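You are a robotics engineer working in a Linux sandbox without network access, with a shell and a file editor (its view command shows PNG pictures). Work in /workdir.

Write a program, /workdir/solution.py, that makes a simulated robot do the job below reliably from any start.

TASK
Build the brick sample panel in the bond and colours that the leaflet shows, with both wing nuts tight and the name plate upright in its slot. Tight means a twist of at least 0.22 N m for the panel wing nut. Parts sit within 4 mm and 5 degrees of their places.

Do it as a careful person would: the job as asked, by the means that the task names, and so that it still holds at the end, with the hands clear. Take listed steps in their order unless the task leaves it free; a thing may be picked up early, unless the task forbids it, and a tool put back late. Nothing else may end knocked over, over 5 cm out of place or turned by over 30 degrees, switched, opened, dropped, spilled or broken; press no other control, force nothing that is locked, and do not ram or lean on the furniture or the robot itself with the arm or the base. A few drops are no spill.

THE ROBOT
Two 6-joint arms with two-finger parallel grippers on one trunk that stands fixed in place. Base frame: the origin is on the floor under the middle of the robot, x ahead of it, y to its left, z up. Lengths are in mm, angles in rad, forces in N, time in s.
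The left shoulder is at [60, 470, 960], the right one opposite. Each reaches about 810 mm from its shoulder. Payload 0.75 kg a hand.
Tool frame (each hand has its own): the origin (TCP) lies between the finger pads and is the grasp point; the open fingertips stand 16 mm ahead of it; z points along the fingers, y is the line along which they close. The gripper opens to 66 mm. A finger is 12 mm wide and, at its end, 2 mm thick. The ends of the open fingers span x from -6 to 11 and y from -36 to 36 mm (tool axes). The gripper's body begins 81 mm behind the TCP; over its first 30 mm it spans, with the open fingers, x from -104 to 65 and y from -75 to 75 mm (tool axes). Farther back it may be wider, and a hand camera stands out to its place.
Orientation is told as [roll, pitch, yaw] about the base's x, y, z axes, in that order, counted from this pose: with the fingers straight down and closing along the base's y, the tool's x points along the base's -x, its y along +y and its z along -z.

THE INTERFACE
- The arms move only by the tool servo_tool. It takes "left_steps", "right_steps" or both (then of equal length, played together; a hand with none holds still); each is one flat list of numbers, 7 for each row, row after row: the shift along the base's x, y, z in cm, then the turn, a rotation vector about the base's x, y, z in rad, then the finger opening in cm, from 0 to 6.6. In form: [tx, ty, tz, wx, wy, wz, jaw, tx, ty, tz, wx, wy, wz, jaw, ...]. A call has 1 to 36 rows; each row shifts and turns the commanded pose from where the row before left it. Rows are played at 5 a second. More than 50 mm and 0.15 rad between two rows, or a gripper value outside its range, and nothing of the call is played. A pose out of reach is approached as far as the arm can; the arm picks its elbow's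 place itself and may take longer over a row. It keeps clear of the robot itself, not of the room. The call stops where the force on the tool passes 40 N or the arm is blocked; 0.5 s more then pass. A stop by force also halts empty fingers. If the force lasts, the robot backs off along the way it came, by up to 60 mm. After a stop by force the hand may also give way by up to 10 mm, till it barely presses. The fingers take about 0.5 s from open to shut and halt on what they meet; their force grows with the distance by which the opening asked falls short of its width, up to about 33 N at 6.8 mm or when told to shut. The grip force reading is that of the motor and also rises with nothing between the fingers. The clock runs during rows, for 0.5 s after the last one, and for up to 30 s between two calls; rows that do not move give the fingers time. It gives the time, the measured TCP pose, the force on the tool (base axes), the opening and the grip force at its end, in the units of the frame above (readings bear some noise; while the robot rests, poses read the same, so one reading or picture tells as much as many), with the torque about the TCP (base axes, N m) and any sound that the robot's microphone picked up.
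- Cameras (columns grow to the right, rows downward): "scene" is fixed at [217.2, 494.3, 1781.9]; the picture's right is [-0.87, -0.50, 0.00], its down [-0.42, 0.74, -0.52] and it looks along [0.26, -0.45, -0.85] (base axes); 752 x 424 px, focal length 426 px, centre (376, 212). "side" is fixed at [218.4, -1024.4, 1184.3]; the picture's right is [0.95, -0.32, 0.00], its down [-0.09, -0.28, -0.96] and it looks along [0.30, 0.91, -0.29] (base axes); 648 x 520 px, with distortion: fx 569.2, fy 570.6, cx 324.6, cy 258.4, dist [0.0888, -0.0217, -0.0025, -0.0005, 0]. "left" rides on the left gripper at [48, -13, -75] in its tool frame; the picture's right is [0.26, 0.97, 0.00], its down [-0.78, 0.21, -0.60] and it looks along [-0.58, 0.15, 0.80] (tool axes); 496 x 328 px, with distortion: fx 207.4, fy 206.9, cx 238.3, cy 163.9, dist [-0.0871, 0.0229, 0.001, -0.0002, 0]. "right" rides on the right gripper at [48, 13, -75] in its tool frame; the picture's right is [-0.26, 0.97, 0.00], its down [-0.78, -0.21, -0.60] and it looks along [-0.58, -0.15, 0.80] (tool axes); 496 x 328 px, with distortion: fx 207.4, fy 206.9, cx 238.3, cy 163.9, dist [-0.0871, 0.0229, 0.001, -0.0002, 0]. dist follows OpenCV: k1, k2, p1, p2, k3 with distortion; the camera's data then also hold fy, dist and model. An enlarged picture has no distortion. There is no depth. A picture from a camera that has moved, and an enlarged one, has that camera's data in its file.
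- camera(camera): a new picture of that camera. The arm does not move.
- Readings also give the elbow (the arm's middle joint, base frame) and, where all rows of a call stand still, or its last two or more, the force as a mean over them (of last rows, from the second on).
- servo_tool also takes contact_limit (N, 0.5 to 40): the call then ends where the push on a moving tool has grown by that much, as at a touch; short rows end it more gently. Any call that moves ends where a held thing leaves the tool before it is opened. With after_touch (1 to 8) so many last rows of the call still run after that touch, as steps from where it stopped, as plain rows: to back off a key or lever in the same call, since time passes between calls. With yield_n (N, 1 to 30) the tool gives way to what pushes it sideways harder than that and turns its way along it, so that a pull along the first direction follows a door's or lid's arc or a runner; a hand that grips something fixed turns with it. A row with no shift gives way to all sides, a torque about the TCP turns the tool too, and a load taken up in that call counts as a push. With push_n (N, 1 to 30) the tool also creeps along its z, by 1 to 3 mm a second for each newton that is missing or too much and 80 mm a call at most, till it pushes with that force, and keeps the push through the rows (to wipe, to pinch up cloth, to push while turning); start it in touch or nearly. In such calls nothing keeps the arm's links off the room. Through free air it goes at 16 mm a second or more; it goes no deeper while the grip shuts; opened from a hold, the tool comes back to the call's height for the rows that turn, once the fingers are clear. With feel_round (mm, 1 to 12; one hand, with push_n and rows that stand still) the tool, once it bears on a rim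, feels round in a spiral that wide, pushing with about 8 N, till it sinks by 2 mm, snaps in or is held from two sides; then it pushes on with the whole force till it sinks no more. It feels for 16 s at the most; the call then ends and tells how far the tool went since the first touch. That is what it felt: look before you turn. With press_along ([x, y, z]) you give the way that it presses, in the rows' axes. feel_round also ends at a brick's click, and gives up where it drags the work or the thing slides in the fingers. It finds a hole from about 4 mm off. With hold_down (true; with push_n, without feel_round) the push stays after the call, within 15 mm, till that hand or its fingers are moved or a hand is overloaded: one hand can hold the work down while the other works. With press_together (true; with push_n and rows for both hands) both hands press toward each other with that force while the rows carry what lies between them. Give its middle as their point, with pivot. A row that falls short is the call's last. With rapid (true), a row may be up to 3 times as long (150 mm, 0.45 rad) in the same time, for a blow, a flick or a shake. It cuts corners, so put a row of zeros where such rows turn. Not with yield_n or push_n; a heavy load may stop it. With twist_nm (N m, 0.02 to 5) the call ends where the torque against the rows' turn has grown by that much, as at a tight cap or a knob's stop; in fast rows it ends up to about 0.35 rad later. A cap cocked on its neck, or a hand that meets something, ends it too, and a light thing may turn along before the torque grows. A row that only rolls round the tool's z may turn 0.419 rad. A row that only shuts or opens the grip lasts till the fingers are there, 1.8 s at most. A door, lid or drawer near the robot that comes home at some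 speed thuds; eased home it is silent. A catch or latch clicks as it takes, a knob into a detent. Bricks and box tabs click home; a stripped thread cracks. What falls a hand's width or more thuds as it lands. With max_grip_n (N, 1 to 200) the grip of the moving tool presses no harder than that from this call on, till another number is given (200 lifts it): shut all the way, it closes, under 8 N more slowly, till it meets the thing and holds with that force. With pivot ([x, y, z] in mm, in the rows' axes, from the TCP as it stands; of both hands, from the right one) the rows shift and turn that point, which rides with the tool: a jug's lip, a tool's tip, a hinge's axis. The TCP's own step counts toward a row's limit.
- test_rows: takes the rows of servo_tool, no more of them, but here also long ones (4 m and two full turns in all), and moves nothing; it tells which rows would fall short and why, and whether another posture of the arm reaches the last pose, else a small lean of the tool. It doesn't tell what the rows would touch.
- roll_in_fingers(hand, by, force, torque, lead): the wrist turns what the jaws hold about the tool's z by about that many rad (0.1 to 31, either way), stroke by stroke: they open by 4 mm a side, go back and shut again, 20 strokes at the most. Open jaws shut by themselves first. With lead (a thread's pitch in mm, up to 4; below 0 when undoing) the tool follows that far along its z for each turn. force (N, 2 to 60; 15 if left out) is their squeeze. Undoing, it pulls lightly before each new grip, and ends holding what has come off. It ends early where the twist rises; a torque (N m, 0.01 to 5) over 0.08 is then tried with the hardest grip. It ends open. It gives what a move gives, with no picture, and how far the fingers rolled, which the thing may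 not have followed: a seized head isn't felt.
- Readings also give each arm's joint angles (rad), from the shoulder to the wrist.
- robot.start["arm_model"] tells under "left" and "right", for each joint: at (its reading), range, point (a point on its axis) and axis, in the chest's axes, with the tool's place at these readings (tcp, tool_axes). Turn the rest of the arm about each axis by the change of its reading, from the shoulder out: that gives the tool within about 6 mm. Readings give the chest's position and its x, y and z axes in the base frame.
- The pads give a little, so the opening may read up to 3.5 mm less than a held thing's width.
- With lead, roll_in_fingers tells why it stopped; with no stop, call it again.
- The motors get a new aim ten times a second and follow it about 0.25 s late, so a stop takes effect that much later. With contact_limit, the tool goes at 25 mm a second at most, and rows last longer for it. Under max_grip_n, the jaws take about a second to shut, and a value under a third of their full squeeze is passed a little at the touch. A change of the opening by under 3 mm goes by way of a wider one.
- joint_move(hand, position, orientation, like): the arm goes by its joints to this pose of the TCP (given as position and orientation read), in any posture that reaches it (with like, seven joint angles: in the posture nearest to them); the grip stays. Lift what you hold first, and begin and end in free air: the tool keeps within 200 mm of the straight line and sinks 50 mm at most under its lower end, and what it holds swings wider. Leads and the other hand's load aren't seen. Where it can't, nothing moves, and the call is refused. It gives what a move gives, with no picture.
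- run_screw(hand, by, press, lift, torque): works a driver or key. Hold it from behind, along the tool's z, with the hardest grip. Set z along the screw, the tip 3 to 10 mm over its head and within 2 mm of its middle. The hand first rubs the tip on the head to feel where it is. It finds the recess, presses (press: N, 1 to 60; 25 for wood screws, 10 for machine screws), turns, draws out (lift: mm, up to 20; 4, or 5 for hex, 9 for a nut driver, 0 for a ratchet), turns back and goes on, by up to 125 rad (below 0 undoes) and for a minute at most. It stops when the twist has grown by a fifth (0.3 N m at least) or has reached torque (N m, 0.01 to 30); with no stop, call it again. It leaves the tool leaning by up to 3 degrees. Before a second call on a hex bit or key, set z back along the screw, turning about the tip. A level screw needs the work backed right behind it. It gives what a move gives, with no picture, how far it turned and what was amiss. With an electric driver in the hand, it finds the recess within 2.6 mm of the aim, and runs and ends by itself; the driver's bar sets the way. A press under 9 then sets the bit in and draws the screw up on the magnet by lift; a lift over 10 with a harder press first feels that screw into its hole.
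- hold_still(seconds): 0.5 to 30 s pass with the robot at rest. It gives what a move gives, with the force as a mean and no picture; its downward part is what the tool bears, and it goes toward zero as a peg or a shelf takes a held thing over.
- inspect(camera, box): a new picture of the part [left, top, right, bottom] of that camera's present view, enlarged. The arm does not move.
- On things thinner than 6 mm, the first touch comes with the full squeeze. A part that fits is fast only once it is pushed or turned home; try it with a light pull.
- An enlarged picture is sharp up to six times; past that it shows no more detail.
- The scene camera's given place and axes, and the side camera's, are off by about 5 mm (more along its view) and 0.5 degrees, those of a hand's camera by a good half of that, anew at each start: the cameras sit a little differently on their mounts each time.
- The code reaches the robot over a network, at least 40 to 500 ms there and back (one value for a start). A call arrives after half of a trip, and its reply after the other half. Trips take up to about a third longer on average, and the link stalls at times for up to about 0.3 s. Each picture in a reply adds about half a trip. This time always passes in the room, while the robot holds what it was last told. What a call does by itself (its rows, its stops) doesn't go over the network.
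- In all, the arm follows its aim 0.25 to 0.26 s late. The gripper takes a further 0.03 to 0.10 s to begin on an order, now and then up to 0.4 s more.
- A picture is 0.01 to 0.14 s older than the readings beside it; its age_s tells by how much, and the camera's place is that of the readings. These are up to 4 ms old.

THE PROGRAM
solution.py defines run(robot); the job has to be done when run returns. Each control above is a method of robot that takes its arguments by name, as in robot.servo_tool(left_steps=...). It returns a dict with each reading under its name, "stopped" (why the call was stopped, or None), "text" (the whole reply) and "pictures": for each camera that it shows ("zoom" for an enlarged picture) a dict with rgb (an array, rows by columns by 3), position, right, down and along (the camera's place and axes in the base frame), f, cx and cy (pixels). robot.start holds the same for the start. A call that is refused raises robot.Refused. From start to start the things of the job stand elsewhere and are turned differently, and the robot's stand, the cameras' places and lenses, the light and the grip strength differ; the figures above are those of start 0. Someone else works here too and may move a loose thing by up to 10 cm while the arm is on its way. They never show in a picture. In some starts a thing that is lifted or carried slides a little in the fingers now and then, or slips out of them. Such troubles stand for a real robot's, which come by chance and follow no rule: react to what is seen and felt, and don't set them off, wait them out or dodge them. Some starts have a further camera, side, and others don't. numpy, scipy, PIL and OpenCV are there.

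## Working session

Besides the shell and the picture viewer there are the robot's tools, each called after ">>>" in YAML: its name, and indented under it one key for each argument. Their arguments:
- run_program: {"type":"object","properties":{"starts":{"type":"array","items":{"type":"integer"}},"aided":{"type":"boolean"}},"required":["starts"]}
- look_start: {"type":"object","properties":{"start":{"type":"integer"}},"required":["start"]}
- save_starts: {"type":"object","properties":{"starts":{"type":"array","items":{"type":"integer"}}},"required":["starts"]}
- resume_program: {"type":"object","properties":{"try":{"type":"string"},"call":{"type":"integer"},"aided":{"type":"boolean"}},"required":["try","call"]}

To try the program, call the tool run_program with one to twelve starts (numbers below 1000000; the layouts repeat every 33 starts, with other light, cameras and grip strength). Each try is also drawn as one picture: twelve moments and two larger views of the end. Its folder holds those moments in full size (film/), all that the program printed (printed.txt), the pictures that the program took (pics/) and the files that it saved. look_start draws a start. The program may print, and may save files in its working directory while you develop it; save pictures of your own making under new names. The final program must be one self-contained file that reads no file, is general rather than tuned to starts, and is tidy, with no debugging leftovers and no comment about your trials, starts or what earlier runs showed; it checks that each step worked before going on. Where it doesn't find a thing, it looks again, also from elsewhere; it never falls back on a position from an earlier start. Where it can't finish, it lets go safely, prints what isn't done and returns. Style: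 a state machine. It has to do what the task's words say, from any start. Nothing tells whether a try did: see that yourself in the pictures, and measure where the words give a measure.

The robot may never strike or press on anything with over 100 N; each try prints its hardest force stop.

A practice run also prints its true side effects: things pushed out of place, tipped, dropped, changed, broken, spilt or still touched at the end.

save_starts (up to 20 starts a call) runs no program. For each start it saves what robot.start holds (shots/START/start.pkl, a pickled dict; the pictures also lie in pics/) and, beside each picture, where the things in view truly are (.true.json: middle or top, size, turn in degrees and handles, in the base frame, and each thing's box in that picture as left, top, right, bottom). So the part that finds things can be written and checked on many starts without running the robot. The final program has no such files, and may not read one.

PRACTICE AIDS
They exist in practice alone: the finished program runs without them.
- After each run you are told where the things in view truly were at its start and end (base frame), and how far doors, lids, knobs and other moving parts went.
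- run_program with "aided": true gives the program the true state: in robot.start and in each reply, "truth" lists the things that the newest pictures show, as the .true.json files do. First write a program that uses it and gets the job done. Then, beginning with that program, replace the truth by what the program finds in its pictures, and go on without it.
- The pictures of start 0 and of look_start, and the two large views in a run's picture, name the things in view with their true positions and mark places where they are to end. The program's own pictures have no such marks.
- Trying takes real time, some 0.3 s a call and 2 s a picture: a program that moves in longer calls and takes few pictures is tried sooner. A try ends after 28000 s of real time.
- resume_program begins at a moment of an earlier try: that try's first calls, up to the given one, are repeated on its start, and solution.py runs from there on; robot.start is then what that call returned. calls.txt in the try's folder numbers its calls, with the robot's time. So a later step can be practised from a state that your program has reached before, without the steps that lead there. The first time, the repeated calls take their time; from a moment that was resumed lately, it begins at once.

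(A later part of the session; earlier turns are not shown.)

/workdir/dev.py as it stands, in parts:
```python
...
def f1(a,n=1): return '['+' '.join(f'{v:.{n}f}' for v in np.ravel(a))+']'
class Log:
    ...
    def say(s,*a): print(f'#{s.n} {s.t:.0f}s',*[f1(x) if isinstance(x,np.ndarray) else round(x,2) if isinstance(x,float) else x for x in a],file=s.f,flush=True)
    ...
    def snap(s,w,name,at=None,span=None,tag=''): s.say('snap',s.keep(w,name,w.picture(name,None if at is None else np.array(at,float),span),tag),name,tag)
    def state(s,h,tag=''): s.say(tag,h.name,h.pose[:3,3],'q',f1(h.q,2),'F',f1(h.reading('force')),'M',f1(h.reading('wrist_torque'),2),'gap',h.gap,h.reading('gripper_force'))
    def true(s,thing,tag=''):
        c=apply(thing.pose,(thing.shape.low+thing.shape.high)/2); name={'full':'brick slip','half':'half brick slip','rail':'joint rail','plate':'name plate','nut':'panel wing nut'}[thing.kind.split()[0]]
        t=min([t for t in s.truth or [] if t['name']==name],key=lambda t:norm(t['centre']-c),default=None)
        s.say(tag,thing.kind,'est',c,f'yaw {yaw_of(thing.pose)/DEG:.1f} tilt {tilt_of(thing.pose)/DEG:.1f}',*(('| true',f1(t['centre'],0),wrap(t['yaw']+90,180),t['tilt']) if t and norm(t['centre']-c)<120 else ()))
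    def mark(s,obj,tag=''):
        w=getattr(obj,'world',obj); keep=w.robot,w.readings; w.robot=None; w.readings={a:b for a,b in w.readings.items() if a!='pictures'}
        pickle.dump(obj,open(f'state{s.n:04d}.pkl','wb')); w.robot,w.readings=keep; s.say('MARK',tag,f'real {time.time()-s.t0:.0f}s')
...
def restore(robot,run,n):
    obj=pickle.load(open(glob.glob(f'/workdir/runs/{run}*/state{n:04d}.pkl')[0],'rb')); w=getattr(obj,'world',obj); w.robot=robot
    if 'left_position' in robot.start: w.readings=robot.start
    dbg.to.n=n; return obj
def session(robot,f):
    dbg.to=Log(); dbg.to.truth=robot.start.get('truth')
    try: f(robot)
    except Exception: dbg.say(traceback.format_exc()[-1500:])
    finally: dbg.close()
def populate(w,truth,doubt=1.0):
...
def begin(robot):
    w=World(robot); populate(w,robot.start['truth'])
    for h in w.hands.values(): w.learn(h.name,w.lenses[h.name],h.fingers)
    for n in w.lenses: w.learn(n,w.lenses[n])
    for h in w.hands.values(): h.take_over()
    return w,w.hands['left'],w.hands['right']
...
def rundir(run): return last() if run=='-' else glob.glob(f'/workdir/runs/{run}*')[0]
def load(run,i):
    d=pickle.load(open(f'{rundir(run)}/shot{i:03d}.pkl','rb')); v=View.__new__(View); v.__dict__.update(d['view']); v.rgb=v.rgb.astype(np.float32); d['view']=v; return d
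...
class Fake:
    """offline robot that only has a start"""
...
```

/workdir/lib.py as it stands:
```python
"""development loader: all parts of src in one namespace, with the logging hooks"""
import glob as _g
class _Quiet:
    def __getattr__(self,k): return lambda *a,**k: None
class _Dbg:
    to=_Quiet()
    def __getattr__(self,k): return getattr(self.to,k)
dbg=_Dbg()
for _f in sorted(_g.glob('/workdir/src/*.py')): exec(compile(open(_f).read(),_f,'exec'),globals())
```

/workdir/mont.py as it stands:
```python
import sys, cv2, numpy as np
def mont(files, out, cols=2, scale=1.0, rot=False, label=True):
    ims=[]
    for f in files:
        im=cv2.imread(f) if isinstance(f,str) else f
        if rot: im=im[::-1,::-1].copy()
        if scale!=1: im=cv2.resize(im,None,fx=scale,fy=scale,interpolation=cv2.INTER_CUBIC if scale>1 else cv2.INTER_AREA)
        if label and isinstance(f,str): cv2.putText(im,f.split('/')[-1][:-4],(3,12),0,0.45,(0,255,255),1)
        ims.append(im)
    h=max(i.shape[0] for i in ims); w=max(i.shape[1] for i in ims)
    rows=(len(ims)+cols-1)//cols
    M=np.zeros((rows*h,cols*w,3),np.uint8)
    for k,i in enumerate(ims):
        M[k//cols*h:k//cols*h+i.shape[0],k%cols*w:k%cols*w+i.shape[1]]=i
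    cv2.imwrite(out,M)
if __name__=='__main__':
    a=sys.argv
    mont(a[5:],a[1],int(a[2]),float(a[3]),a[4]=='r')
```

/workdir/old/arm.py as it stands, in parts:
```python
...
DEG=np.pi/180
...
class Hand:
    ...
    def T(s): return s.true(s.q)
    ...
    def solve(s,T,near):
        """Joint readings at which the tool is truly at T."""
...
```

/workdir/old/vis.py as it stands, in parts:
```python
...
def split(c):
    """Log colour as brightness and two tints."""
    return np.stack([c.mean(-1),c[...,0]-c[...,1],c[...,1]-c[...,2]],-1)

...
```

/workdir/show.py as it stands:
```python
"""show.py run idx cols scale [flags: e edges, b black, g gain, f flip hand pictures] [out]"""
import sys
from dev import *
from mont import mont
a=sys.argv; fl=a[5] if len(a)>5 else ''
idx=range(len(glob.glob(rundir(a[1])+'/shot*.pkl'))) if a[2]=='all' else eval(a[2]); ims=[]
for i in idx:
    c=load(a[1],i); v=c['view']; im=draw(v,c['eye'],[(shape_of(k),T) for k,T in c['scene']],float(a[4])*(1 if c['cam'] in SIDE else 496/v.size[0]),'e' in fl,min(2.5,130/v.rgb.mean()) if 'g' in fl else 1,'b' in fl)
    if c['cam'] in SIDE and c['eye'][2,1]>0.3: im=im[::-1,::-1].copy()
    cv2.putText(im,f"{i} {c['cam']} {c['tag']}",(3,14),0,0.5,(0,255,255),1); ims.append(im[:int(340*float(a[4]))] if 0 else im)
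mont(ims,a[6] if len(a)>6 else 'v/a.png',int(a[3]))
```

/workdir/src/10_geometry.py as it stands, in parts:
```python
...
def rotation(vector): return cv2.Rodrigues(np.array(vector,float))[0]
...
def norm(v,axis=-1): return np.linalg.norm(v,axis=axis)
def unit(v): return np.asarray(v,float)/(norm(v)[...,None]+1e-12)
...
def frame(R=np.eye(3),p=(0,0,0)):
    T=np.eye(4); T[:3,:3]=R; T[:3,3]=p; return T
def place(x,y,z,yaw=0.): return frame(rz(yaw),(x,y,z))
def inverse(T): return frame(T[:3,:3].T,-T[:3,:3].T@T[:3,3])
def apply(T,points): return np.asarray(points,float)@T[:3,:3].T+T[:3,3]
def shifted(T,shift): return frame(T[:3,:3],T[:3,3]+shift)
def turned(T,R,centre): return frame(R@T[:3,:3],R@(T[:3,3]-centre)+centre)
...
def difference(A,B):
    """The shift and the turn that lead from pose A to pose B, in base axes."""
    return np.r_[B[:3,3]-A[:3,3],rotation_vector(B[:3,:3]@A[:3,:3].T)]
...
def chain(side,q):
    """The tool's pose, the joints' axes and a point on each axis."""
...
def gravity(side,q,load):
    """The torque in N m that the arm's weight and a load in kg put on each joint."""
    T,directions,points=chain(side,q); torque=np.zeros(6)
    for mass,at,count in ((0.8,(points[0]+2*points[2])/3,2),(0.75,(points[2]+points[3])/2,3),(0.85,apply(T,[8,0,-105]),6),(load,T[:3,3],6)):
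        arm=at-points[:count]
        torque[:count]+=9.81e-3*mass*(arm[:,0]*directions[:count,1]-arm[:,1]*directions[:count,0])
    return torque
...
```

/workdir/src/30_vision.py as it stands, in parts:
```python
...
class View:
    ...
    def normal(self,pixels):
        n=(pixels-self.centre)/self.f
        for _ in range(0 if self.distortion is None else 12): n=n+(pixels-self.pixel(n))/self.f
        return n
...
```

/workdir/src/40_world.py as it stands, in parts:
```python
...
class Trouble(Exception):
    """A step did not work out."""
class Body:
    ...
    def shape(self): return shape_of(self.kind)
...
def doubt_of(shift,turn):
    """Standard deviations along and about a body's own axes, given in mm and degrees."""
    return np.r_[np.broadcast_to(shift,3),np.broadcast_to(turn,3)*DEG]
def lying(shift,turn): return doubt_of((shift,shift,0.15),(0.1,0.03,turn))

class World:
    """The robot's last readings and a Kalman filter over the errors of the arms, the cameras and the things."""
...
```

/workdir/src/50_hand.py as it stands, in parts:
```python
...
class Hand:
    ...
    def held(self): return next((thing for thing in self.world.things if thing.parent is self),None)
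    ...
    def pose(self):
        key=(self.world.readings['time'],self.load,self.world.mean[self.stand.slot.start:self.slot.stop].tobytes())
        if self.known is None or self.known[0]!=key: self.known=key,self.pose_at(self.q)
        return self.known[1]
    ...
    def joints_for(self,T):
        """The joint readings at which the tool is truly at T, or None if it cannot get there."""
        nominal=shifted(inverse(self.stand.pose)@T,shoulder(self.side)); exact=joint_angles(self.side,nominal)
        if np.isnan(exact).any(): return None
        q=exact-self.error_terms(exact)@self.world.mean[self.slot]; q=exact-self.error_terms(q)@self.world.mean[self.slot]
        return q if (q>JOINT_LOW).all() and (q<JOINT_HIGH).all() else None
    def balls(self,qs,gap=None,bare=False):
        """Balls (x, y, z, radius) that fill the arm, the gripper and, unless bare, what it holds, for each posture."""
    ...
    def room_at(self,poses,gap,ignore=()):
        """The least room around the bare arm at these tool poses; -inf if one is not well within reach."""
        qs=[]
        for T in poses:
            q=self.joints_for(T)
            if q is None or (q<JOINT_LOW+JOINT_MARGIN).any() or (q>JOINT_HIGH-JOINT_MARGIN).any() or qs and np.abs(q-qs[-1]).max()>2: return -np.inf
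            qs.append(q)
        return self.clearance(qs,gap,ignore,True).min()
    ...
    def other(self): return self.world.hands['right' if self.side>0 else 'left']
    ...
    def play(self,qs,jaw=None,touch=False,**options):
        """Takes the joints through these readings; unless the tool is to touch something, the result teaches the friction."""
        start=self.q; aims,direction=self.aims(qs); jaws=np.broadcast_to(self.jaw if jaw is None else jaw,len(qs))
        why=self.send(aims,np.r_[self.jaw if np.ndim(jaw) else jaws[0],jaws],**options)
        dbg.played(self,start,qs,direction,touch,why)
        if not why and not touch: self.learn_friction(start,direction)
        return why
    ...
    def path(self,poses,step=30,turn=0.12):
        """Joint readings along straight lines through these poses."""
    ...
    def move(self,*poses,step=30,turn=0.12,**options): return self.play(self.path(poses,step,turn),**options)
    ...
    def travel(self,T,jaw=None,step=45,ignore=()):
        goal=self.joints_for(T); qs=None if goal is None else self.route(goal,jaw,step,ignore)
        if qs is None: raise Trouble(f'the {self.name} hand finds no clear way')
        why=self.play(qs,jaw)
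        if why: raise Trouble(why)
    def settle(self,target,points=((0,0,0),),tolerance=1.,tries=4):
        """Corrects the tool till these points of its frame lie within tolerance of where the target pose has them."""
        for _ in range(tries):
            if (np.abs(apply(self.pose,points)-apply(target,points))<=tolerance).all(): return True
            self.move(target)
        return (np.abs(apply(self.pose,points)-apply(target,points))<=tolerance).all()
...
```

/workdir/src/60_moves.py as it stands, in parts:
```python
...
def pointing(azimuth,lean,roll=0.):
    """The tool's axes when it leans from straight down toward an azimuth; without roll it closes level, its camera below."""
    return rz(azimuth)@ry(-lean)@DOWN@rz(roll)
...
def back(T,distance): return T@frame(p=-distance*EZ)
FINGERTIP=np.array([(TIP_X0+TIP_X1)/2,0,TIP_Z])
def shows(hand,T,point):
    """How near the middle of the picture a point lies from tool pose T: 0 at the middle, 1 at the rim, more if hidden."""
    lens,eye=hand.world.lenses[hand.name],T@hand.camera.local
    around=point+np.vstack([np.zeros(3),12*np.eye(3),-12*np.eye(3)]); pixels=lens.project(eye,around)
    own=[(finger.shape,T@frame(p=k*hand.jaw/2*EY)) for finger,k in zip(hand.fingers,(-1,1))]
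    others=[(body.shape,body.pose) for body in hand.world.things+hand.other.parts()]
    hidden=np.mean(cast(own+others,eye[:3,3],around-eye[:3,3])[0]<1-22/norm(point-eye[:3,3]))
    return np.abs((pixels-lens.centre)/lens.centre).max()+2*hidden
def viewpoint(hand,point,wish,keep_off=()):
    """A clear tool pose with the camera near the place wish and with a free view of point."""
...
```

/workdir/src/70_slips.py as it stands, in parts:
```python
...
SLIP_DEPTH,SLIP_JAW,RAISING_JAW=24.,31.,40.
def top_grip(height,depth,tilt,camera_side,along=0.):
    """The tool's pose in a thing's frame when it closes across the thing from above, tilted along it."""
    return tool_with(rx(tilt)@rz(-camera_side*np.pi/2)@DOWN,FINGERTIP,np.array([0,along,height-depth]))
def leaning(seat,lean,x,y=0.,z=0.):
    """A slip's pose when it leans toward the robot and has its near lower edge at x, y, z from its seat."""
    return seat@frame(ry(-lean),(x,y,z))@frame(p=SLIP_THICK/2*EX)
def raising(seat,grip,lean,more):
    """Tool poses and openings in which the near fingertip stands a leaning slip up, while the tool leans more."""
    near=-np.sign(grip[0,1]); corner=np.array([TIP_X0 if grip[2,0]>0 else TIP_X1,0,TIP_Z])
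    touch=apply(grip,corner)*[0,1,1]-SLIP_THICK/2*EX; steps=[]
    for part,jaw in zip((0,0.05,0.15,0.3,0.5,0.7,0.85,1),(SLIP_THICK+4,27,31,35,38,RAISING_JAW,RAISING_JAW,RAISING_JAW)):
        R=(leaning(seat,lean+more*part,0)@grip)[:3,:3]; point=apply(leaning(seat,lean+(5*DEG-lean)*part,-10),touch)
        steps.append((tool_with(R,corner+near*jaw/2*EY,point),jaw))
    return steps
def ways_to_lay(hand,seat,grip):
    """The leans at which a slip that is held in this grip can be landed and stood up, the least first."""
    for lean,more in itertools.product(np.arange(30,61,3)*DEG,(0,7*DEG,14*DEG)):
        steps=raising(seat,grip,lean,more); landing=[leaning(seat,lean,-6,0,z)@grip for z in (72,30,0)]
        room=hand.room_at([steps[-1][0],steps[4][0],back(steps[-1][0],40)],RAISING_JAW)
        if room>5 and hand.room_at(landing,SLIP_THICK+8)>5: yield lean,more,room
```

```bash
cd /workdir && cat >> src/60_moves.py <<'E'
MASS={'full':0.42,'half':0.21,'rail':0.25,'plate':0.03,'nut':0.03}
def middle_of(thing): return apply(thing.pose,(thing.shape.low+thing.shape.high)/2)
def home(hand): return frame(pointing(-0.5*hand.side,0.3,-hand.side*np.pi/2+0.5*hand.side),[330,350*hand.side,1030])
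def in_the_way(hand,balls):
    own=hand.balls([hand.q])[0]
    return min((cdist(own[:,:3],posture[:,:3])-own[:,3:]-posture[:,3]).min() for posture in balls)<30
def room_needed(hand,poses): return hand.balls([q for q in map(hand.joints_for,poses) if q is not None])
def make_room(hand,poses):
    """Sends the other hand home if it is near these poses."""
    if in_the_way(hand.other,room_needed(hand,poses)): hand.other.travel(home(hand.other))
def watch(hand,point,wish,keep_off):
    """Brings a hand's camera near the place wish, with a free view of point, unless it is as good as there."""
    eye=hand.camera.pose[:3,3]
    if norm(eye-wish)>110 or shows(hand,hand.pose,point)>0.9 or in_the_way(hand,keep_off):
        hand.travel(viewpoint(hand,point,wish,keep_off))
def take(hand,thing,axis,doubt):
    """Notes that a thing rides with the hand, squared up by the pads that close along this axis of the thing."""
    local=inverse(hand.pose)@thing.pose; normal=local[:3,axis]*np.sign(local[1,axis])
    touch=FINGERTIP-8*EZ; local=turned(local,rotation(unit(np.cross(normal,EY))*np.arccos(min(1,normal[1]))),touch)
    local[1,3]-=apply(local,(thing.shape.low+thing.shape.high)/2)[1]
    thing.put(hand.pose@local,doubt,hand); hand.load=MASS[thing.kind.split()[0]]
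def let_go(hand,pose,doubt,parent=None):
    hand.held.put(pose,doubt,parent); hand.load=0.
def pick(hand,thing,grip,jaw,width,doubt):
    """Grips a thing across its x axis, with the tool at the pose grip of the thing's frame."""
    world=hand.world; make_room(hand,[thing.pose@grip,back(thing.pose@grip,80)])
    hand.travel(back(thing.pose@grip,75),jaw); world.look(hand.name); dbg.true(thing,'seen')
    hand.move(back(thing.pose@grip,33),step=25); world.look(hand.name)
    hand.settle(back(thing.pose@grip,33),tolerance=1.2); dbg.state(hand,'above')
    hand.move(thing.pose@grip,step=15); hand.settle(thing.pose@grip,tolerance=1.5,tries=1); dbg.say('miss',difference(thing.pose@grip,hand.pose)[:3])
    hand.grip(0); dbg.state(hand,'shut')
    if abs(hand.gap+1-width)>3: raise Trouble(f'the {thing.kind} is not between the fingers')
    take(hand,thing,0,doubt)
E
cat >> src/70_slips.py <<'E'
def grips_to_lay(hand,seat):
    """Grips in which a slip can be laid on its seat, the best first."""
    rated=[]
    for tilt,camera_side in itertools.product(np.array([0,10,20,30])*DEG,(1,-1)):
        grip=top_grip(SLIP_HEIGHT,SLIP_DEPTH,-hand.side*tilt,-hand.side*camera_side)
        costs=[lean/DEG+0.5*more/DEG-min(room,20)-3*camera_side+0.15*tilt/DEG for lean,more,room in itertools.islice(ways_to_lay(hand,seat,grip),5)]
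        if costs: rated.append((min(costs),len(rated),grip))
    return [grip for _,_,grip in sorted(rated)]
def lay(hand,seat,toward,aside):
    """Lays the held slip: it comes down aside by so much from its seat and then slides along toward +y or -y."""
    world,slip=hand.world,hand.held
    def grip(): return inverse(slip.local)
    def at(x,y,z): return leaning(seat(),lean,x,toward*y,z)@grip()
    def look():
        world.look(hand.other.name,middle,FULL); world.look(hand.name)
    if (hand.pose[:3,:3]@slip.local[:3,:3])[2,2]<0.5: raise Trouble('the slip is held askew')
    ways=list(itertools.islice(ways_to_lay(hand,seat(),grip()),6))
    lean,more,room=min(ways,key=lambda way:way[0]/DEG+0.5*way[1]/DEG-min(way[2],20)); dbg.say('lean',lean/DEG,more/DEG,room)
    middle=apply(seat(),[-15,0,40])
    watch(hand.other,middle,middle+[-190,-170*hand.side,150],room_needed(hand,[at(-6,0,z) for z in (0,72,140)]))
    hand.travel(at(-6,-aside,72)); look(); dbg.true(slip,'hover')
    hand.settle(at(-6,-aside,72),tolerance=1.2,tries=2)
    hand.move(at(-6,-aside,10),step=15,touch=True); look(); dbg.true(slip,'low'); dbg.state(hand)
    why=hand.move(at(-6,-aside,4),at(-7,-aside,-1),at(-9,1,-2),at(-11,1.5,-2.5),step=4,touch=True); dbg.state(hand,why)
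    look(); dbg.true(slip,'landed'); dbg.say('edge',apply(inverse(seat())@slip.pose,[[-10,-50,0],[-10,50,0]]))
    steps=raising(seat(),grip(),lean,more); let_go(hand,seat(),doubt_of((1,1.5,0.7),(0.3,2,0.3)),world.base)
    hand.play([hand.joints_for(T) for T,_ in steps],[jaw for _,jaw in steps],touch=True); dbg.state(hand,'raised'); dbg.snap(world,hand.other.name,middle,FULL)
    hand.move(back(hand.pose,45),step=20); look(); dbg.true(slip,'stood'); dbg.say('rel',difference(seat(),slip.pose)*[1,1,1,57,57,57])
E
cat > solution.py <<'E'
import sys; sys.path.insert(0,'/workdir')
from dev import *
def run(robot): session(robot,test)
def test(robot):
    w,L,R=begin(robot)
    for h in (L,R): h.travel(home(h)); w.look(h.name)
    for h,y in ((R,-(ROD_Y-4-FULL/2)),(L,ROD_Y-4-FULL/2)):
        seat=lambda:w.base.pose@place(0,y,CHANNEL_FLOOR)
        slip=min((t for t in w.things if t.kind=='full brown' and t.parent is None and t.pose[1,3]*h.side>0),key=lambda t:-t.pose[0,3])
        if slip.pose[1,1]<0: slip.put(slip.pose@frame(rz(np.pi)),lying(1,0.5))
        grip=next(g for g in grips_to_lay(h,seat()) if h.room_at([slip.pose@g,back(slip.pose@g,75)],SLIP_JAW,[slip])>1); dbg.say('grip',f1(grip[:3,:3],2))
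        pick(h,slip,grip,SLIP_JAW,20,doubt_of((0.3,1,1),(1.5,0.7,0.5)))
        h.move(shifted(h.pose,75*EZ),step=20); dbg.state(h,'lifted'); w.look(h.name); dbg.mark(w)
        lay(h,seat,h.side,0); dbg.mark(w)
E
python3 -c "
from dev import *
r=Fake(0); w=World(r); populate(w,r.truth)
for h in w.hands.values(): print(h.joints_for(home(h)), home(h)[:3,0])
"
```

```text
[ 0.4  -0.4   2.1   0.03  1.14  0.96] [-0.82 -0.55 -0.14]
[ 0.4  -0.4   2.1   0.03  1.14  0.96] [-0.82  0.55 -0.14]
```

>>> run_program:
  starts: [0]
  aided: true

```text
start 0: the program ran to its end; ended at 78 s after 60 calls; force stops 0; side effects: panel slip is still touched; picture: runs/016_start0/film.png
truly, at the start (base frame, mm): brick slip middle [410.0, 321.0, 768.0], turned -96.0 degrees; brick slip middle [454.0, -444.0, 768.0], turned -91.0 degrees; joint rail middle [402.0, -55.0, 746.0], turned -94.0 degrees; half brick slip middle [565.0, 264.0, 768.0], turned -80.0 degrees; brick slip middle [391.0, -412.0, 768.0], turned -91.0 degrees; half brick slip middle [745.0, 181.0, 768.0], turned -124.0 degrees; joint rail middle [460.0, -60.0, 746.0], turned -90.0 degrees; brick slip middle [509.0, 304.0, 768.0], turned -94.0 degrees; brick slip middle [508.0, -458.0, 768.0], turned -85.0 degrees; joint rail middle [508.0, -60.0, 746.0], turned -90.0 degrees; half brick slip middle [566.0, -327.0, 768.0], turned -87.0 degrees; brick slip middle [461.0, 323.0, 768.0], turned -93.0 degrees; half brick slip middle [626.0, -386.0, 768.0], turned -85.0 degrees; joint rail middle [568.0, -29.0, 746.0], turned -91.0 degrees; name plate middle [690.0, 275.0, 768.0], turned -90.0 degrees; panel wing nut middle [590.0, -514.0, 751.0], turned -119.0 degrees
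truly, at the end (base frame, mm): brick slip middle [410.0, 321.0, 768.0], turned -96.0 degrees; brick slip middle [454.0, -444.0, 768.0], turned -91.0 degrees; joint rail middle [402.0, -55.0, 746.0], turned -94.0 degrees; half brick slip middle [565.0, 264.0, 768.0], turned -80.0 degrees; brick slip middle [391.0, -412.0, 768.0], turned -91.0 degrees; half brick slip middle [745.0, 181.0, 768.0], turned -124.0 degrees; joint rail middle [460.0, -60.0, 746.0], turned -90.0 degrees; brick slip middle [636.0, 45.0, 767.0], turned -95.0 degrees; brick slip middle [668.0, -163.0, 784.0], turned -89.0 degrees; joint rail middle [508.0, -60.0, 746.0], turned -90.0 degrees; half brick slip middle [566.0, -327.0, 768.0], turned -87.0 degrees; brick slip middle [461.0, 323.0, 768.0], turned -93.0 degrees; half brick slip middle [626.0, -386.0, 768.0], turned -85.0 degrees; joint rail middle [568.0, -29.0, 746.0], turned -91.0 degrees; name plate middle [690.0, 275.0, 768.0], turned -90.0 degrees; panel wing nut middle [590.0, -514.0, 751.0], turned -119.0 degrees
```

```bash
cd /workdir && ./lg
```

```text
/workdir/runs/016_start0
#0 0s look 0 left q0.76 n32 x1.2 hand[0.0 0.0 0.0][0.0 0.0 0.0]
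#0 0s look 1 right q0.77 n32 x1.3 hand[0.0 0.0 0.0][0.0 0.0 0.0]
#0 0s look 2 scene q0.63 n517 x2.0
#0 0s look 3 right q0.57 n448 x2.0 hand[-3.5 3.2 4.1][1.6 -0.1 -2.2]
#0 0s look 4 left q0.59 n400 x2.1 hand[-3.3 1.0 2.7][-1.1 2.4 -4.4]
#0 0s look 5 side q0.60 n636 x1.6
#4 6s look 6 left q0.62 n299 x1.1 hand[0.1 0.9 -0.1][0.3 0.1 0.1]
#6 9s look 7 right q0.60 n425 x1.2 hand[-0.9 -1.4 -0.2][-0.2 0.2 -0.1]
#6 9s grip [-0.00 1.00 0.00 1.00 0.00 0.00 0.00 0.00 -1.00]
#8 14s look 8 right q0.46 n190 x2.3 hand[-2.1 -1.6 -2.8][-0.1 0.2 -0.0]
#8 14s seen full brown est [507.9 -458.1 768.5] yaw 5.1 tilt 0.0 | true [508 -458 768] 5.0 0
#10 15s look 9 right q0.47 n189 x1.4 hand[0.1 -0.3 -0.4][-0.0 -0.1 -0.1]
#13 19s above right [509.0 -462.1 822.3] q [0.02 0.53 1.64 -0.01 0.99 1.46] F [5.8 -0.3 -1.9] M [-0.05 0.12 0.01] gap 30.8 0.0
#15 21s miss [-0.5 -1.2 -0.3]
#16 22s shut right [506.8 -462.9 788.7] q [0.02 0.59 1.66 -0.02 0.92 1.46] F [-0.1 0.3 -0.8] M [-0.01 -0.16 -0.01] gap 19.6 33.0
#17 24s lifted right [505.2 -463.0 863.5] q [0.02 0.45 1.61 -0.02 1.11 1.46] F [0.9 -0.6 -5.7] M [-0.07 -0.14 0.03] gap 19.6 32.9
#18 24s look 10 right q0.54 n168 x1.4 hand[-0.7 -0.1 0.1][0.0 0.1 0.1] full brown[-0.9 -0.1 -0.5][-0.2 -0.3 0.2] m0.62
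#18 24s MARK  real 27s
#18 24s lean 33.0 0.0 26.085022
#21 32s look 11 left q0.55 n283 x2.9 hand[1.4 1.2 0.0][-0.1 0.3 0.1] full brown[0.1 0.9 0.6][0.4 -0.0 -0.1] m0.91
#22 32s look 12 right q0.52 n214 x2.2 hand[-1.8 0.7 0.2][0.0 0.3 -0.1] full brown[-2.0 0.7 0.3][0.4 0.3 0.0] m0.68
#22 32s hover full brown est [655.3 -161.9 845.6] yaw -0.0 tilt 32.2 | true [655 -163 846] 0.0 32
#26 37s look 13 left q0.56 n278 x2.2 hand[0.1 0.2 0.1][-0.0 0.2 -0.0] full brown[-0.6 0.3 -1.0][-0.2 -0.1 0.1] m0.68
#27 37s look 14 right q0.55 n175 x2.9 hand[-0.4 0.9 -0.2][0.1 -0.0 0.1] full brown[-0.4 0.8 -0.1][0.3 0.0 0.1] m0.67
#27 37s low full brown est [653.7 -161.5 787.5] yaw 0.2 tilt 32.5 | true [654 -162 788] 0.0 33
#27 37s  right [643.0 -165.7 804.9] q [0.57 1.01 0.89 -0.45 0.83 2.32] F [0.4 2.3 -2.1] M [-0.05 0.18 -0.08] gap 19.6 33.6
#28 39s None right [642.2 -166.0 799.4] q [0.57 1.00 0.92 -0.47 0.79 2.35] F [12.7 8.4 -8.2] M [0.00 0.12 0.06] gap 19.6 32.6
#29 39s look 15 left q0.58 n274 x1.6 hand[0.3 0.1 0.1][-0.0 0.1 0.0] full brown[0.1 -0.2 0.2][0.0 0.0 -0.0] m0.67
#30 39s look 16 right q0.58 n179 x2.3 hand[-0.5 0.1 0.3][0.0 0.1 -0.0] full brown[-0.6 0.2 0.3][-0.0 0.1 -0.1] m0.69
#30 39s landed full brown est [652.8 -161.7 782.8] yaw 0.0 tilt 33.2 | true [653 -163 783] 0.0 33
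#30 39s edge [-9.5 -48.8 -0.0 -9.6 51.2 0.0]
#31 43s raised right [663.0 -167.1 810.3] q [0.55 1.09 0.71 -0.41 0.91 2.26] F [-8.3 -5.7 1.8] M [0.04 -0.12 0.09] gap 40.7 0.1
#32 43s snap 17 left 
#34 44s look 18 left q0.53 n295 x1.7 hand[0.4 0.2 0.0][0.0 0.0 0.0]
#35 44s look 19 right q0.41 n317 x2.7 hand[-0.4 -0.9 -0.6][-0.1 0.1 -0.2]
#35 44s stood full brown est [668.8 -162.6 783.1] yaw -0.0 tilt 0.3 | true [668 -163 784] 1.0 13
#35 44s rel [-1.0 0.3 1.2 0.1 0.4 -0.0]
#35 44s MARK  real 56s
#35 44s grip [-0.00 -1.00 0.00 -0.94 0.00 -0.34 0.34 -0.00 -0.94]
#37 50s look 20 left q0.67 n216 x2.2 hand[-1.4 0.4 -2.1][0.2 0.1 -0.3]
#37 50s seen full brown est [509.4 303.8 768.5] yaw -3.7 tilt 0.0 | true [509 304 768] -4.0 0
#39 52s look 21 left q0.59 n218 x1.8 hand[-0.2 -1.0 -0.1][-0.1 -0.0 0.0]
#39 52s above left [509.8 322.8 816.7] q [0.19 0.58 1.61 0.39 0.95 1.51] F [1.0 0.2 1.8] M [0.02 0.13 -0.10] gap 31.1 0.1
#40 53s miss [1.4 0.9 -0.2]
#41 54s shut left [510.7 313.8 785.2] q [0.21 0.65 1.61 0.41 0.87 1.50] F [0.6 0.2 8.2] M [0.14 0.23 -0.10] gap 20.0 33.0
#42 56s lifted left [508.5 313.7 856.0] q [0.21 0.52 1.57 0.35 1.04 1.59] F [-0.8 -0.2 -7.7] M [-0.04 -0.10 0.03] gap 20.0 33.0
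#43 56s look 22 left q0.73 n193 x1.7 hand[0.1 0.6 0.2][0.1 0.0 -0.0] full brown[0.0 0.5 1.1][-0.9 0.3 -0.0] m0.85
#43 56s MARK  real 68s
#43 56s lean 39.0 7.0 20.623535
#46 65s look 23 right q0.56 n374 x2.6 hand[0.9 0.7 1.0][0.3 -0.1 -0.2] full brown[-0.6 0.5 -1.8][0.3 0.1 -0.0] m0.72
#47 65s look 24 left q0.56 n186 x2.4 hand[-1.8 -2.4 1.1][-0.3 0.0 -0.2] full brown[-1.7 -2.7 1.0][-0.2 -0.1 -0.2] m0.89
#47 65s hover full brown est [650.8 42.1 841.5] yaw -0.0 tilt 38.2 | true [651 42 841] 0.0 38
#51 69s look 25 right q0.61 n274 x1.6 hand[0.1 0.1 -0.0][-0.0 0.0 -0.1] full brown[-0.7 -0.0 -1.4][0.2 0.2 0.0] m0.79
#52 69s look 26 left q0.49 n139 x1.3 hand[0.5 0.5 -0.4][0.1 -0.0 -0.0] full brown[0.5 0.5 -0.4][0.1 -0.0 -0.0] m0.72
#52 69s low full brown est [652.6 44.1 786.2] yaw -0.2 tilt 39.1 | true [651 43 787] 0.0 39
#52 69s  left [642.5 53.9 798.6] q [0.67 1.11 0.79 -0.25 0.49 2.31] F [1.0 -0.8 -2.3] M [0.06 0.14 0.03] gap 20.0 33.4
#53 72s None left [641.0 53.8 792.6] q [0.67 1.11 0.81 -0.27 0.46 2.34] F [17.3 -12.6 -8.4] M [-0.09 0.03 -0.08] gap 20.0 32.6
#54 72s look 27 right q0.60 n272 x1.9 hand[-0.2 -0.2 -0.6][-0.1 0.1 -0.0] full brown[0.2 -0.1 0.2][-0.0 -0.0 0.0] m0.77
#55 72s look 28 left q0.53 n139 x0.9 hand[0.0 0.1 0.0][0.1 -0.0 -0.1] full brown[0.0 0.1 -0.0][-0.0 -0.0 -0.1] m0.88
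#55 72s landed full brown est [651.5 44.1 780.7] yaw -0.2 tilt 39.8 | true [650 43 782] 0.0 40
#55 72s edge [-7.7 -48.9 -1.1 -7.5 51.1 -1.3]
#56 76s raised left [655.5 49.3 807.6] q [0.67 1.12 0.79 -0.42 0.40 2.44] F [-1.4 -0.5 0.5] M [0.06 0.14 0.03] gap 40.0 0.5
#57 76s snap 29 right 
#58 78s TEXT ['stopped in row 4 (left hand): the arm was blocked (hand on something outside); the commanded pose is now the measured one']
#59 78s look 30 right q0.30 n367 x2.9 hand[0.7 -0.5 0.9][0.1 -0.1 -0.1]
#60 78s look 31 left q0.26 n205 x3.3 hand[-1.5 -1.5 1.4][-0.2 0.1 -0.1]
#60 78s stood full brown est [669.8 42.3 782.0] yaw -0.0 tilt 0.3 | true [636 45 767] -5.0 91
#60 78s rel [-0.2 -0.6 -0.2 0.0 0.4 -0.0]
#60 78s MARK  real 98s
```

```bash
cd /workdir && python3 show.py - "[13,15,17,18,25,27,29,30,28]" 3 1.0 g
```

```text
(no output)
```

View /workdir/v/a.png

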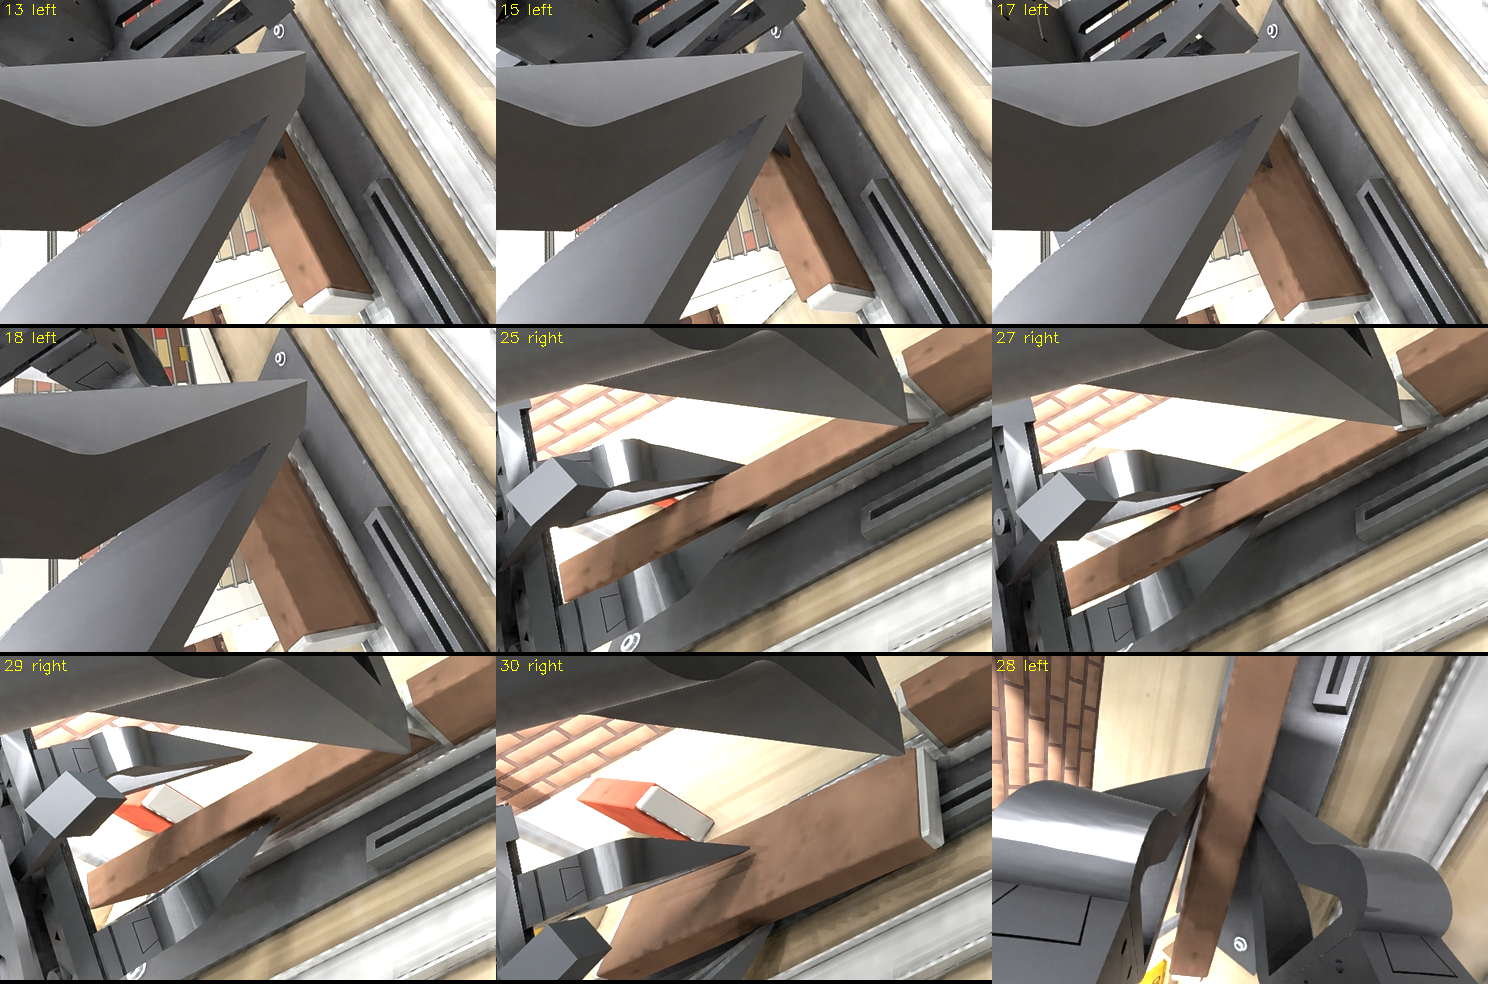

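```bash
cd /workdir && cat > rec.py <<'E'
import sys
from dev import *
a=sys.argv; rec=pickle.load(open(rundir(a[1])+'/rec.pkl','rb'))
for i,r in list(enumerate(rec))[eval(a[2]) if len(a)>2 else slice(None)]:
    s=SIDE[r['h']]; P=lambda q:chain(s,q)[0][:3,3]
    print(i,r['h'][0],'T' if r['touch'] else ' ',r['load'],'mv',f1(1e3*(r['goal']-r['start']),0),'miss',f1(1e3*(r['q']-r['goal']),0),f1(P(r['q'])-P(r['goal'])),'aim-q',f1(1e3*(r['aim']-r['q']),0),'d',f1(r['d'],0))
E
python3 rec.py -
```

```text
0 l   0.0 mv [-648 -741 1072 -14 -659 -14] miss [-3 5 8 -3 4 -9] [-1.5 2.2 -4.4] aim-q [1 -11 -2 -0 -9 8] d [-1 -1 1 -1 -1 -1]
1 r   0.0 mv [-458 -384 764 13 -674 62] miss [1 5 9 1 3 1] [-2.2 -0.5 -4.6] aim-q [-3 -11 -3 3 -8 1] d [-1 -1 1 1 -1 1]
2 r   0.0 mv [-378 840 -495 -31 -64 541] miss [-3 17 -1 -1 -5 -5] [-0.5 -1.4 -7.5] aim-q [0 -6 -11 -4 -2 6] d [-1 1 -1 -1 -1 1]
3 r   0.0 mv [6 53 30 1 -98 8] miss [-1 6 -5 -4 0 1] [1.0 -1.0 -1.4] aim-q [5 -5 3 1 -3 5] d [1 1 1 -0 -1 1]
4 r   0.0 mv [1 -6 4 4 3 -2] miss [-1 10 -2 3 9 0] [-2.5 -0.1 -3.9] aim-q [3 -34 3 1 -3 1] d [0 -1 1 1 1 -1]
5 r   0.0 mv [1 -10 2 -3 -9 -0] miss [-1 8 -2 -2 2 -2] [-0.8 -0.9 -3.0] aim-q [3 -40 4 -3 -8 4] d [0 -1 1 -1 -1 -0]
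6 r   0.0 mv [1 -8 2 2 -2 2] miss [-1 -1 1 1 -5 -2] [0.7 -0.3 0.3] aim-q [3 -35 2 2 -2 7] d [0 -1 1 1 -1 1]
7 r   0.0 mv [1 66 16 -1 -76 2] miss [-1 2 2 3 -6 -2] [-0.3 -0.0 -1.7] aim-q [3 -5 -0 -1 1 7] d [0 1 1 0 -1 1]
8 r   0.0 mv [1 -2 -2 -3 6 2] miss [-1 -1 2 -4 -2 4] [-0.5 -1.2 -0.3] aim-q [3 -36 -12 0 4 2] d [0 -1 -1 -1 1 1]
9 r   0.42 mv [0 -136 -54 1 191 -1] miss [-0 -4 6 -1 -1 1] [-1.6 -0.2 0.1] aim-q [3 -39 -23 0 4 4] d [0 -1 -1 -0 1 0]
10 l   0.0 mv [278 1301 -1138 859 -319 -401] miss [7 31 -9 -4 1 17] [-4.1 -1.8 -17.5] aim-q [-2 -15 -4 11 -9 -11] d [1 1 -1 1 -1 -1]
11 r   0.42 mv [545 459 -751 -366 -177 791] miss [-2 20 -5 1 -5 1] [0.3 -0.7 -11.4] aim-q [2 -19 -19 -3 2 0] d [-1 1 -1 1 1 -1]
12 r   0.42 mv [3 -12 -3 -18 11 3] miss [1 13 -7 6 -2 -5] [-0.4 1.7 -6.4] aim-q [5 -70 -13 -15 3 9] d [1 -1 -1 -1 1 1]
13 r   0.42 mv [-1 -13 7 -6 2 5] miss [6 10 14 1 -2 2] [-5.3 1.5 -12.0] aim-q [-1 -75 -11 -14 3 5] d [0 -1 1 -1 1 1]
14 r T 0.42 mv [-6 72 39 -47 -122 68] miss [4 12 -13 -2 16 -3] [-1.7 0.5 -4.3] aim-q [-3 -24 9 -10 -21 9] d [-1 1 1 -1 -1 1]
15 r T 0.42 mv [-3 -13 55 -18 -51 33] miss [3 7 -18 -1 7 -2] [1.6 2.7 1.7] aim-q [1 -76 14 -12 -11 8] d [1 -1 1 -1 -1 1]
16 r T 0.0 mv [-23 85 -208 60 107 -97] miss [2 -1 -0 2 10 -0] [-1.8 0.2 -0.1] aim-q [-1 -11 -11 -2 -2 2] d [-1 1 -1 1 1 -1]
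17 r   0.0 mv [23 -161 189 -20 -16 41] miss [5 -10 -6 -6 4 6] [0.6 2.8 8.4] aim-q [1 -48 6 -2 -2 -0] d [1 -1 1 -1 -1 1]
18 l   0.0 mv [-535 -436 626 -490 230 876] miss [-3 14 4 6 -7 -3] [-0.8 1.0 -7.1] aim-q [-2 -37 1 -3 8 3] d [-1 -1 1 -1 1 1]
19 l   0.0 mv [32 59 14 22 -86 -5] miss [-1 4 -1 4 4 -4] [-0.9 -0.0 -1.3] aim-q [3 -7 2 3 -8 3] d [1 1 1 1 -1 -1]
20 l   0.0 mv [24 62 4 17 -73 -10] miss [-3 1 -1 3 -4 -2] [1.4 0.8 -0.2] aim-q [5 -7 2 1 -3 3] d [1 1 1 1 -1 -1]
21 l   0.42 mv [0 -139 -42 -52 164 91] miss [2 7 2 -3 4 1] [-2.5 0.0 -4.2] aim-q [1 -50 -14 3 3 4] d [0 -1 -1 -1 1 1]
22 r   0.0 mv [36 -312 423 469 -119 -1684] miss [1 -11 -1 -3 2 5] [0.5 0.3 6.3] aim-q [3 -40 4 4 -2 -6] d [1 -1 1 1 -1 -1]
23 l   0.42 mv [459 501 -816 -566 -417 689] miss [-2 21 -8 6 2 -3] [-0.2 1.3 -12.3] aim-q [1 -24 -10 -4 -9 4] d [-1 1 -1 1 1 -1]
24 l   0.42 mv [-2 -17 -1 -3 2 -3] miss [2 19 -2 -8 -2 2] [-1.3 -0.1 -12.3] aim-q [-1 -82 -5 -2 -6 2] d [-1 -1 -0 -1 1 -1]
25 l   0.42 mv [-2 -19 2 8 2 -2] miss [1 19 1 11 1 -7] [-3.1 -0.4 -14.4] aim-q [-2 -91 2 -11 -8 10] d [-1 -1 1 1 1 -1]
26 l T 0.42 mv [-2 74 26 -43 -119 46] miss [-0 -1 18 -2 -19 -1] [-1.3 0.5 -4.3] aim-q [0 -16 -16 -6 1 10] d [-1 1 1 -1 -1 1]
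27 l T 0.42 mv [4 -7 39 -19 -32 27] miss [-1 7 -13 -7 -2 1] [2.6 -0.5 0.8] aim-q [5 -84 15 -1 -16 8] d [1 -1 1 -1 -1 1]
28 l T 0.0 mv [-1 18 -39 -153 -55 100] miss [7 -6 11 4 -0 3] [-4.2 -3.2 -0.0] aim-q [-7 -10 -3 -11 -7 6] d [-1 1 1 -1 -1 1]
29 l   0.0 mv [12 -204 308 -134 -89 149] miss [7 101 -29 -0 -10 -6] [-8.2 -0.5 -56.9] aim-q [0 0 0 0 0 0] d [1 -1 1 -1 -1 1]
```

```bash
cd /workdir && cat > fr.py <<'E'
import sys
from dev import *
for d in sorted(glob.glob('runs/*/rec.pkl'))[int(sys.argv[1]):]:
    rec=pickle.load(open(d,'rb'))
    for name in 'left','right':
        rs=[r for r in rec if r['h']==name and not r['touch'] and not r['why'] and 'lag' in r]; s=SIDE[name]
        if len(rs)<8: continue
        print(d,name,len(rs))
        for j in range(6):
            A,b=[],[]
            for r in rs:
                mv=r['q'][j]-r['start'][j]
                if abs(r['d'][j])==1 and (abs(mv)>0.003):
                    g0=gravity(s,r['q'],0)[j]; g=gravity(s,r['q'],r['load'])[j]; dd=r['d'][j]
                    A.append([1,g0,g-g0,dd,dd*abs(g)]); b.append(1e3*(r['aim'][j]-r['q'][j]))
            A,b=np.array(A),np.array(b)
            if len(b)<6: continue
            x=np.linalg.solve(A.T@A+np.diag([1,1e-2,1e-3,1e-2,1e-1]),A.T@b); print('  ',j,len(b),f1(x,2),'rms %.1f'%np.std(A@x-b),'g',f1([A[:,1].min(),A[:,1].max(),np.abs(A[:,2]).max()]))
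E
python3 fr.py 0
```

```text
Traceback (most recent call last):
  File "/workdir/fr.py", line 6, in <module>
    rs=[r for r in rec if r['h']==name and not r['touch'] and not r['why'] and 'lag' in r]; s=SIDE[name]
                          ~^^^^^
TypeError: string indices must be integers, not 'str'
```

```bash
cd /workdir && ls runs/*/rec.pkl; python3 fr.py -5
```

```text
runs/008_start0/rec.pkl
runs/009_start2/rec.pkl
runs/010_start2/rec.pkl
runs/011_start2/rec.pkl
runs/012_start2/rec.pkl
runs/013_start2/rec.pkl
runs/014_start2/rec.pkl
runs/015_start2/rec.pkl
runs/016_start0/rec.pkl
runs/012_start2/rec.pkl left 8
   0 7 [-0.21 0.00 0.00 2.61 0.00] rms 1.7 g [0.0 0.0 0.0]
   1 7 [-1.20 -2.76 0.00 4.09 1.56] rms 1.6 g [4.4 10.2 0.0]
   2 7 [0.13 -1.99 0.00 -8.00 4.70] rms 2.1 g [3.0 4.3 0.0]
   3 8 [-1.58 -17.81 0.00 1.99 2.08] rms 3.6 g [-0.6 0.3 0.0]
   4 8 [-1.23 -1.08 0.00 3.35 -0.51] rms 2.2 g [-0.4 0.4 0.0]
   5 8 [1.17 43.46 0.00 1.06 -4.07] rms 3.6 g [-0.1 0.1 0.0]
runs/012_start2/rec.pkl right 18
   0 11 [0.18 0.00 0.00 1.88 0.00] rms 1.8 g [0.0 0.0 0.0]
   1 14 [-0.72 -2.81 0.00 10.07 0.74] rms 2.6 g [4.3 9.1 0.0]
   2 13 [-1.96 -0.93 0.00 2.51 1.97] rms 4.7 g [3.0 3.9 0.0]
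   3 15 [2.08 -9.52 0.00 1.37 6.12] rms 3.3 g [-0.5 -0.0 0.0]
   4 13 [-1.21 -17.44 0.00 5.07 -7.14] rms 5.0 g [-0.2 0.4 0.0]
   5 16 [-0.99 2.93 0.00 1.55 -0.48] rms 3.4 g [-0.0 0.0 0.0]
runs/016_start0/rec.pkl left 9
   0 6 [1.06 0.00 0.00 1.11 0.00] rms 2.3 g [0.0 0.0 0.0]
   1 7 [1.69 -3.29 -5.27 1.83 1.64] rms 1.6 g [2.5 10.1 3.0]
   2 7 [-0.82 -0.44 -1.63 -0.17 1.08] rms 2.7 g [3.0 4.1 1.8]
   3 9 [-2.29 -15.44 -23.20 -2.49 13.26] rms 2.7 g [-0.5 0.0 0.2]
   4 8 [-0.49 -17.44 -7.74 5.60 0.17] rms 2.0 g [-0.0 0.6 0.5]
   5 8 [2.91 9.99 0.00 0.09 1.01] rms 5.8 g [-0.0 0.0 0.0]
runs/016_start0/rec.pkl right 14
   0 7 [1.28 0.00 0.00 1.95 0.00] rms 1.8 g [0.0 0.0 0.0]
   1 12 [1.77 -3.03 -5.93 -2.32 2.29] rms 3.3 g [2.6 9.7 2.7]
   2 11 [-2.45 -0.70 -6.12 11.41 -1.39] rms 3.4 g [2.8 3.9 1.6]
   3 11 [0.39 4.83 -39.69 2.38 6.28] rms 1.3 g [-0.1 0.2 0.3]
   4 13 [-0.61 1.50 -4.08 2.63 1.37] rms 2.7 g [-0.0 0.3 0.3]
   5 8 [0.29 3.71 -0.00 2.91 -1.31] rms 2.5 g [-0.0 0.0 0.0]
```

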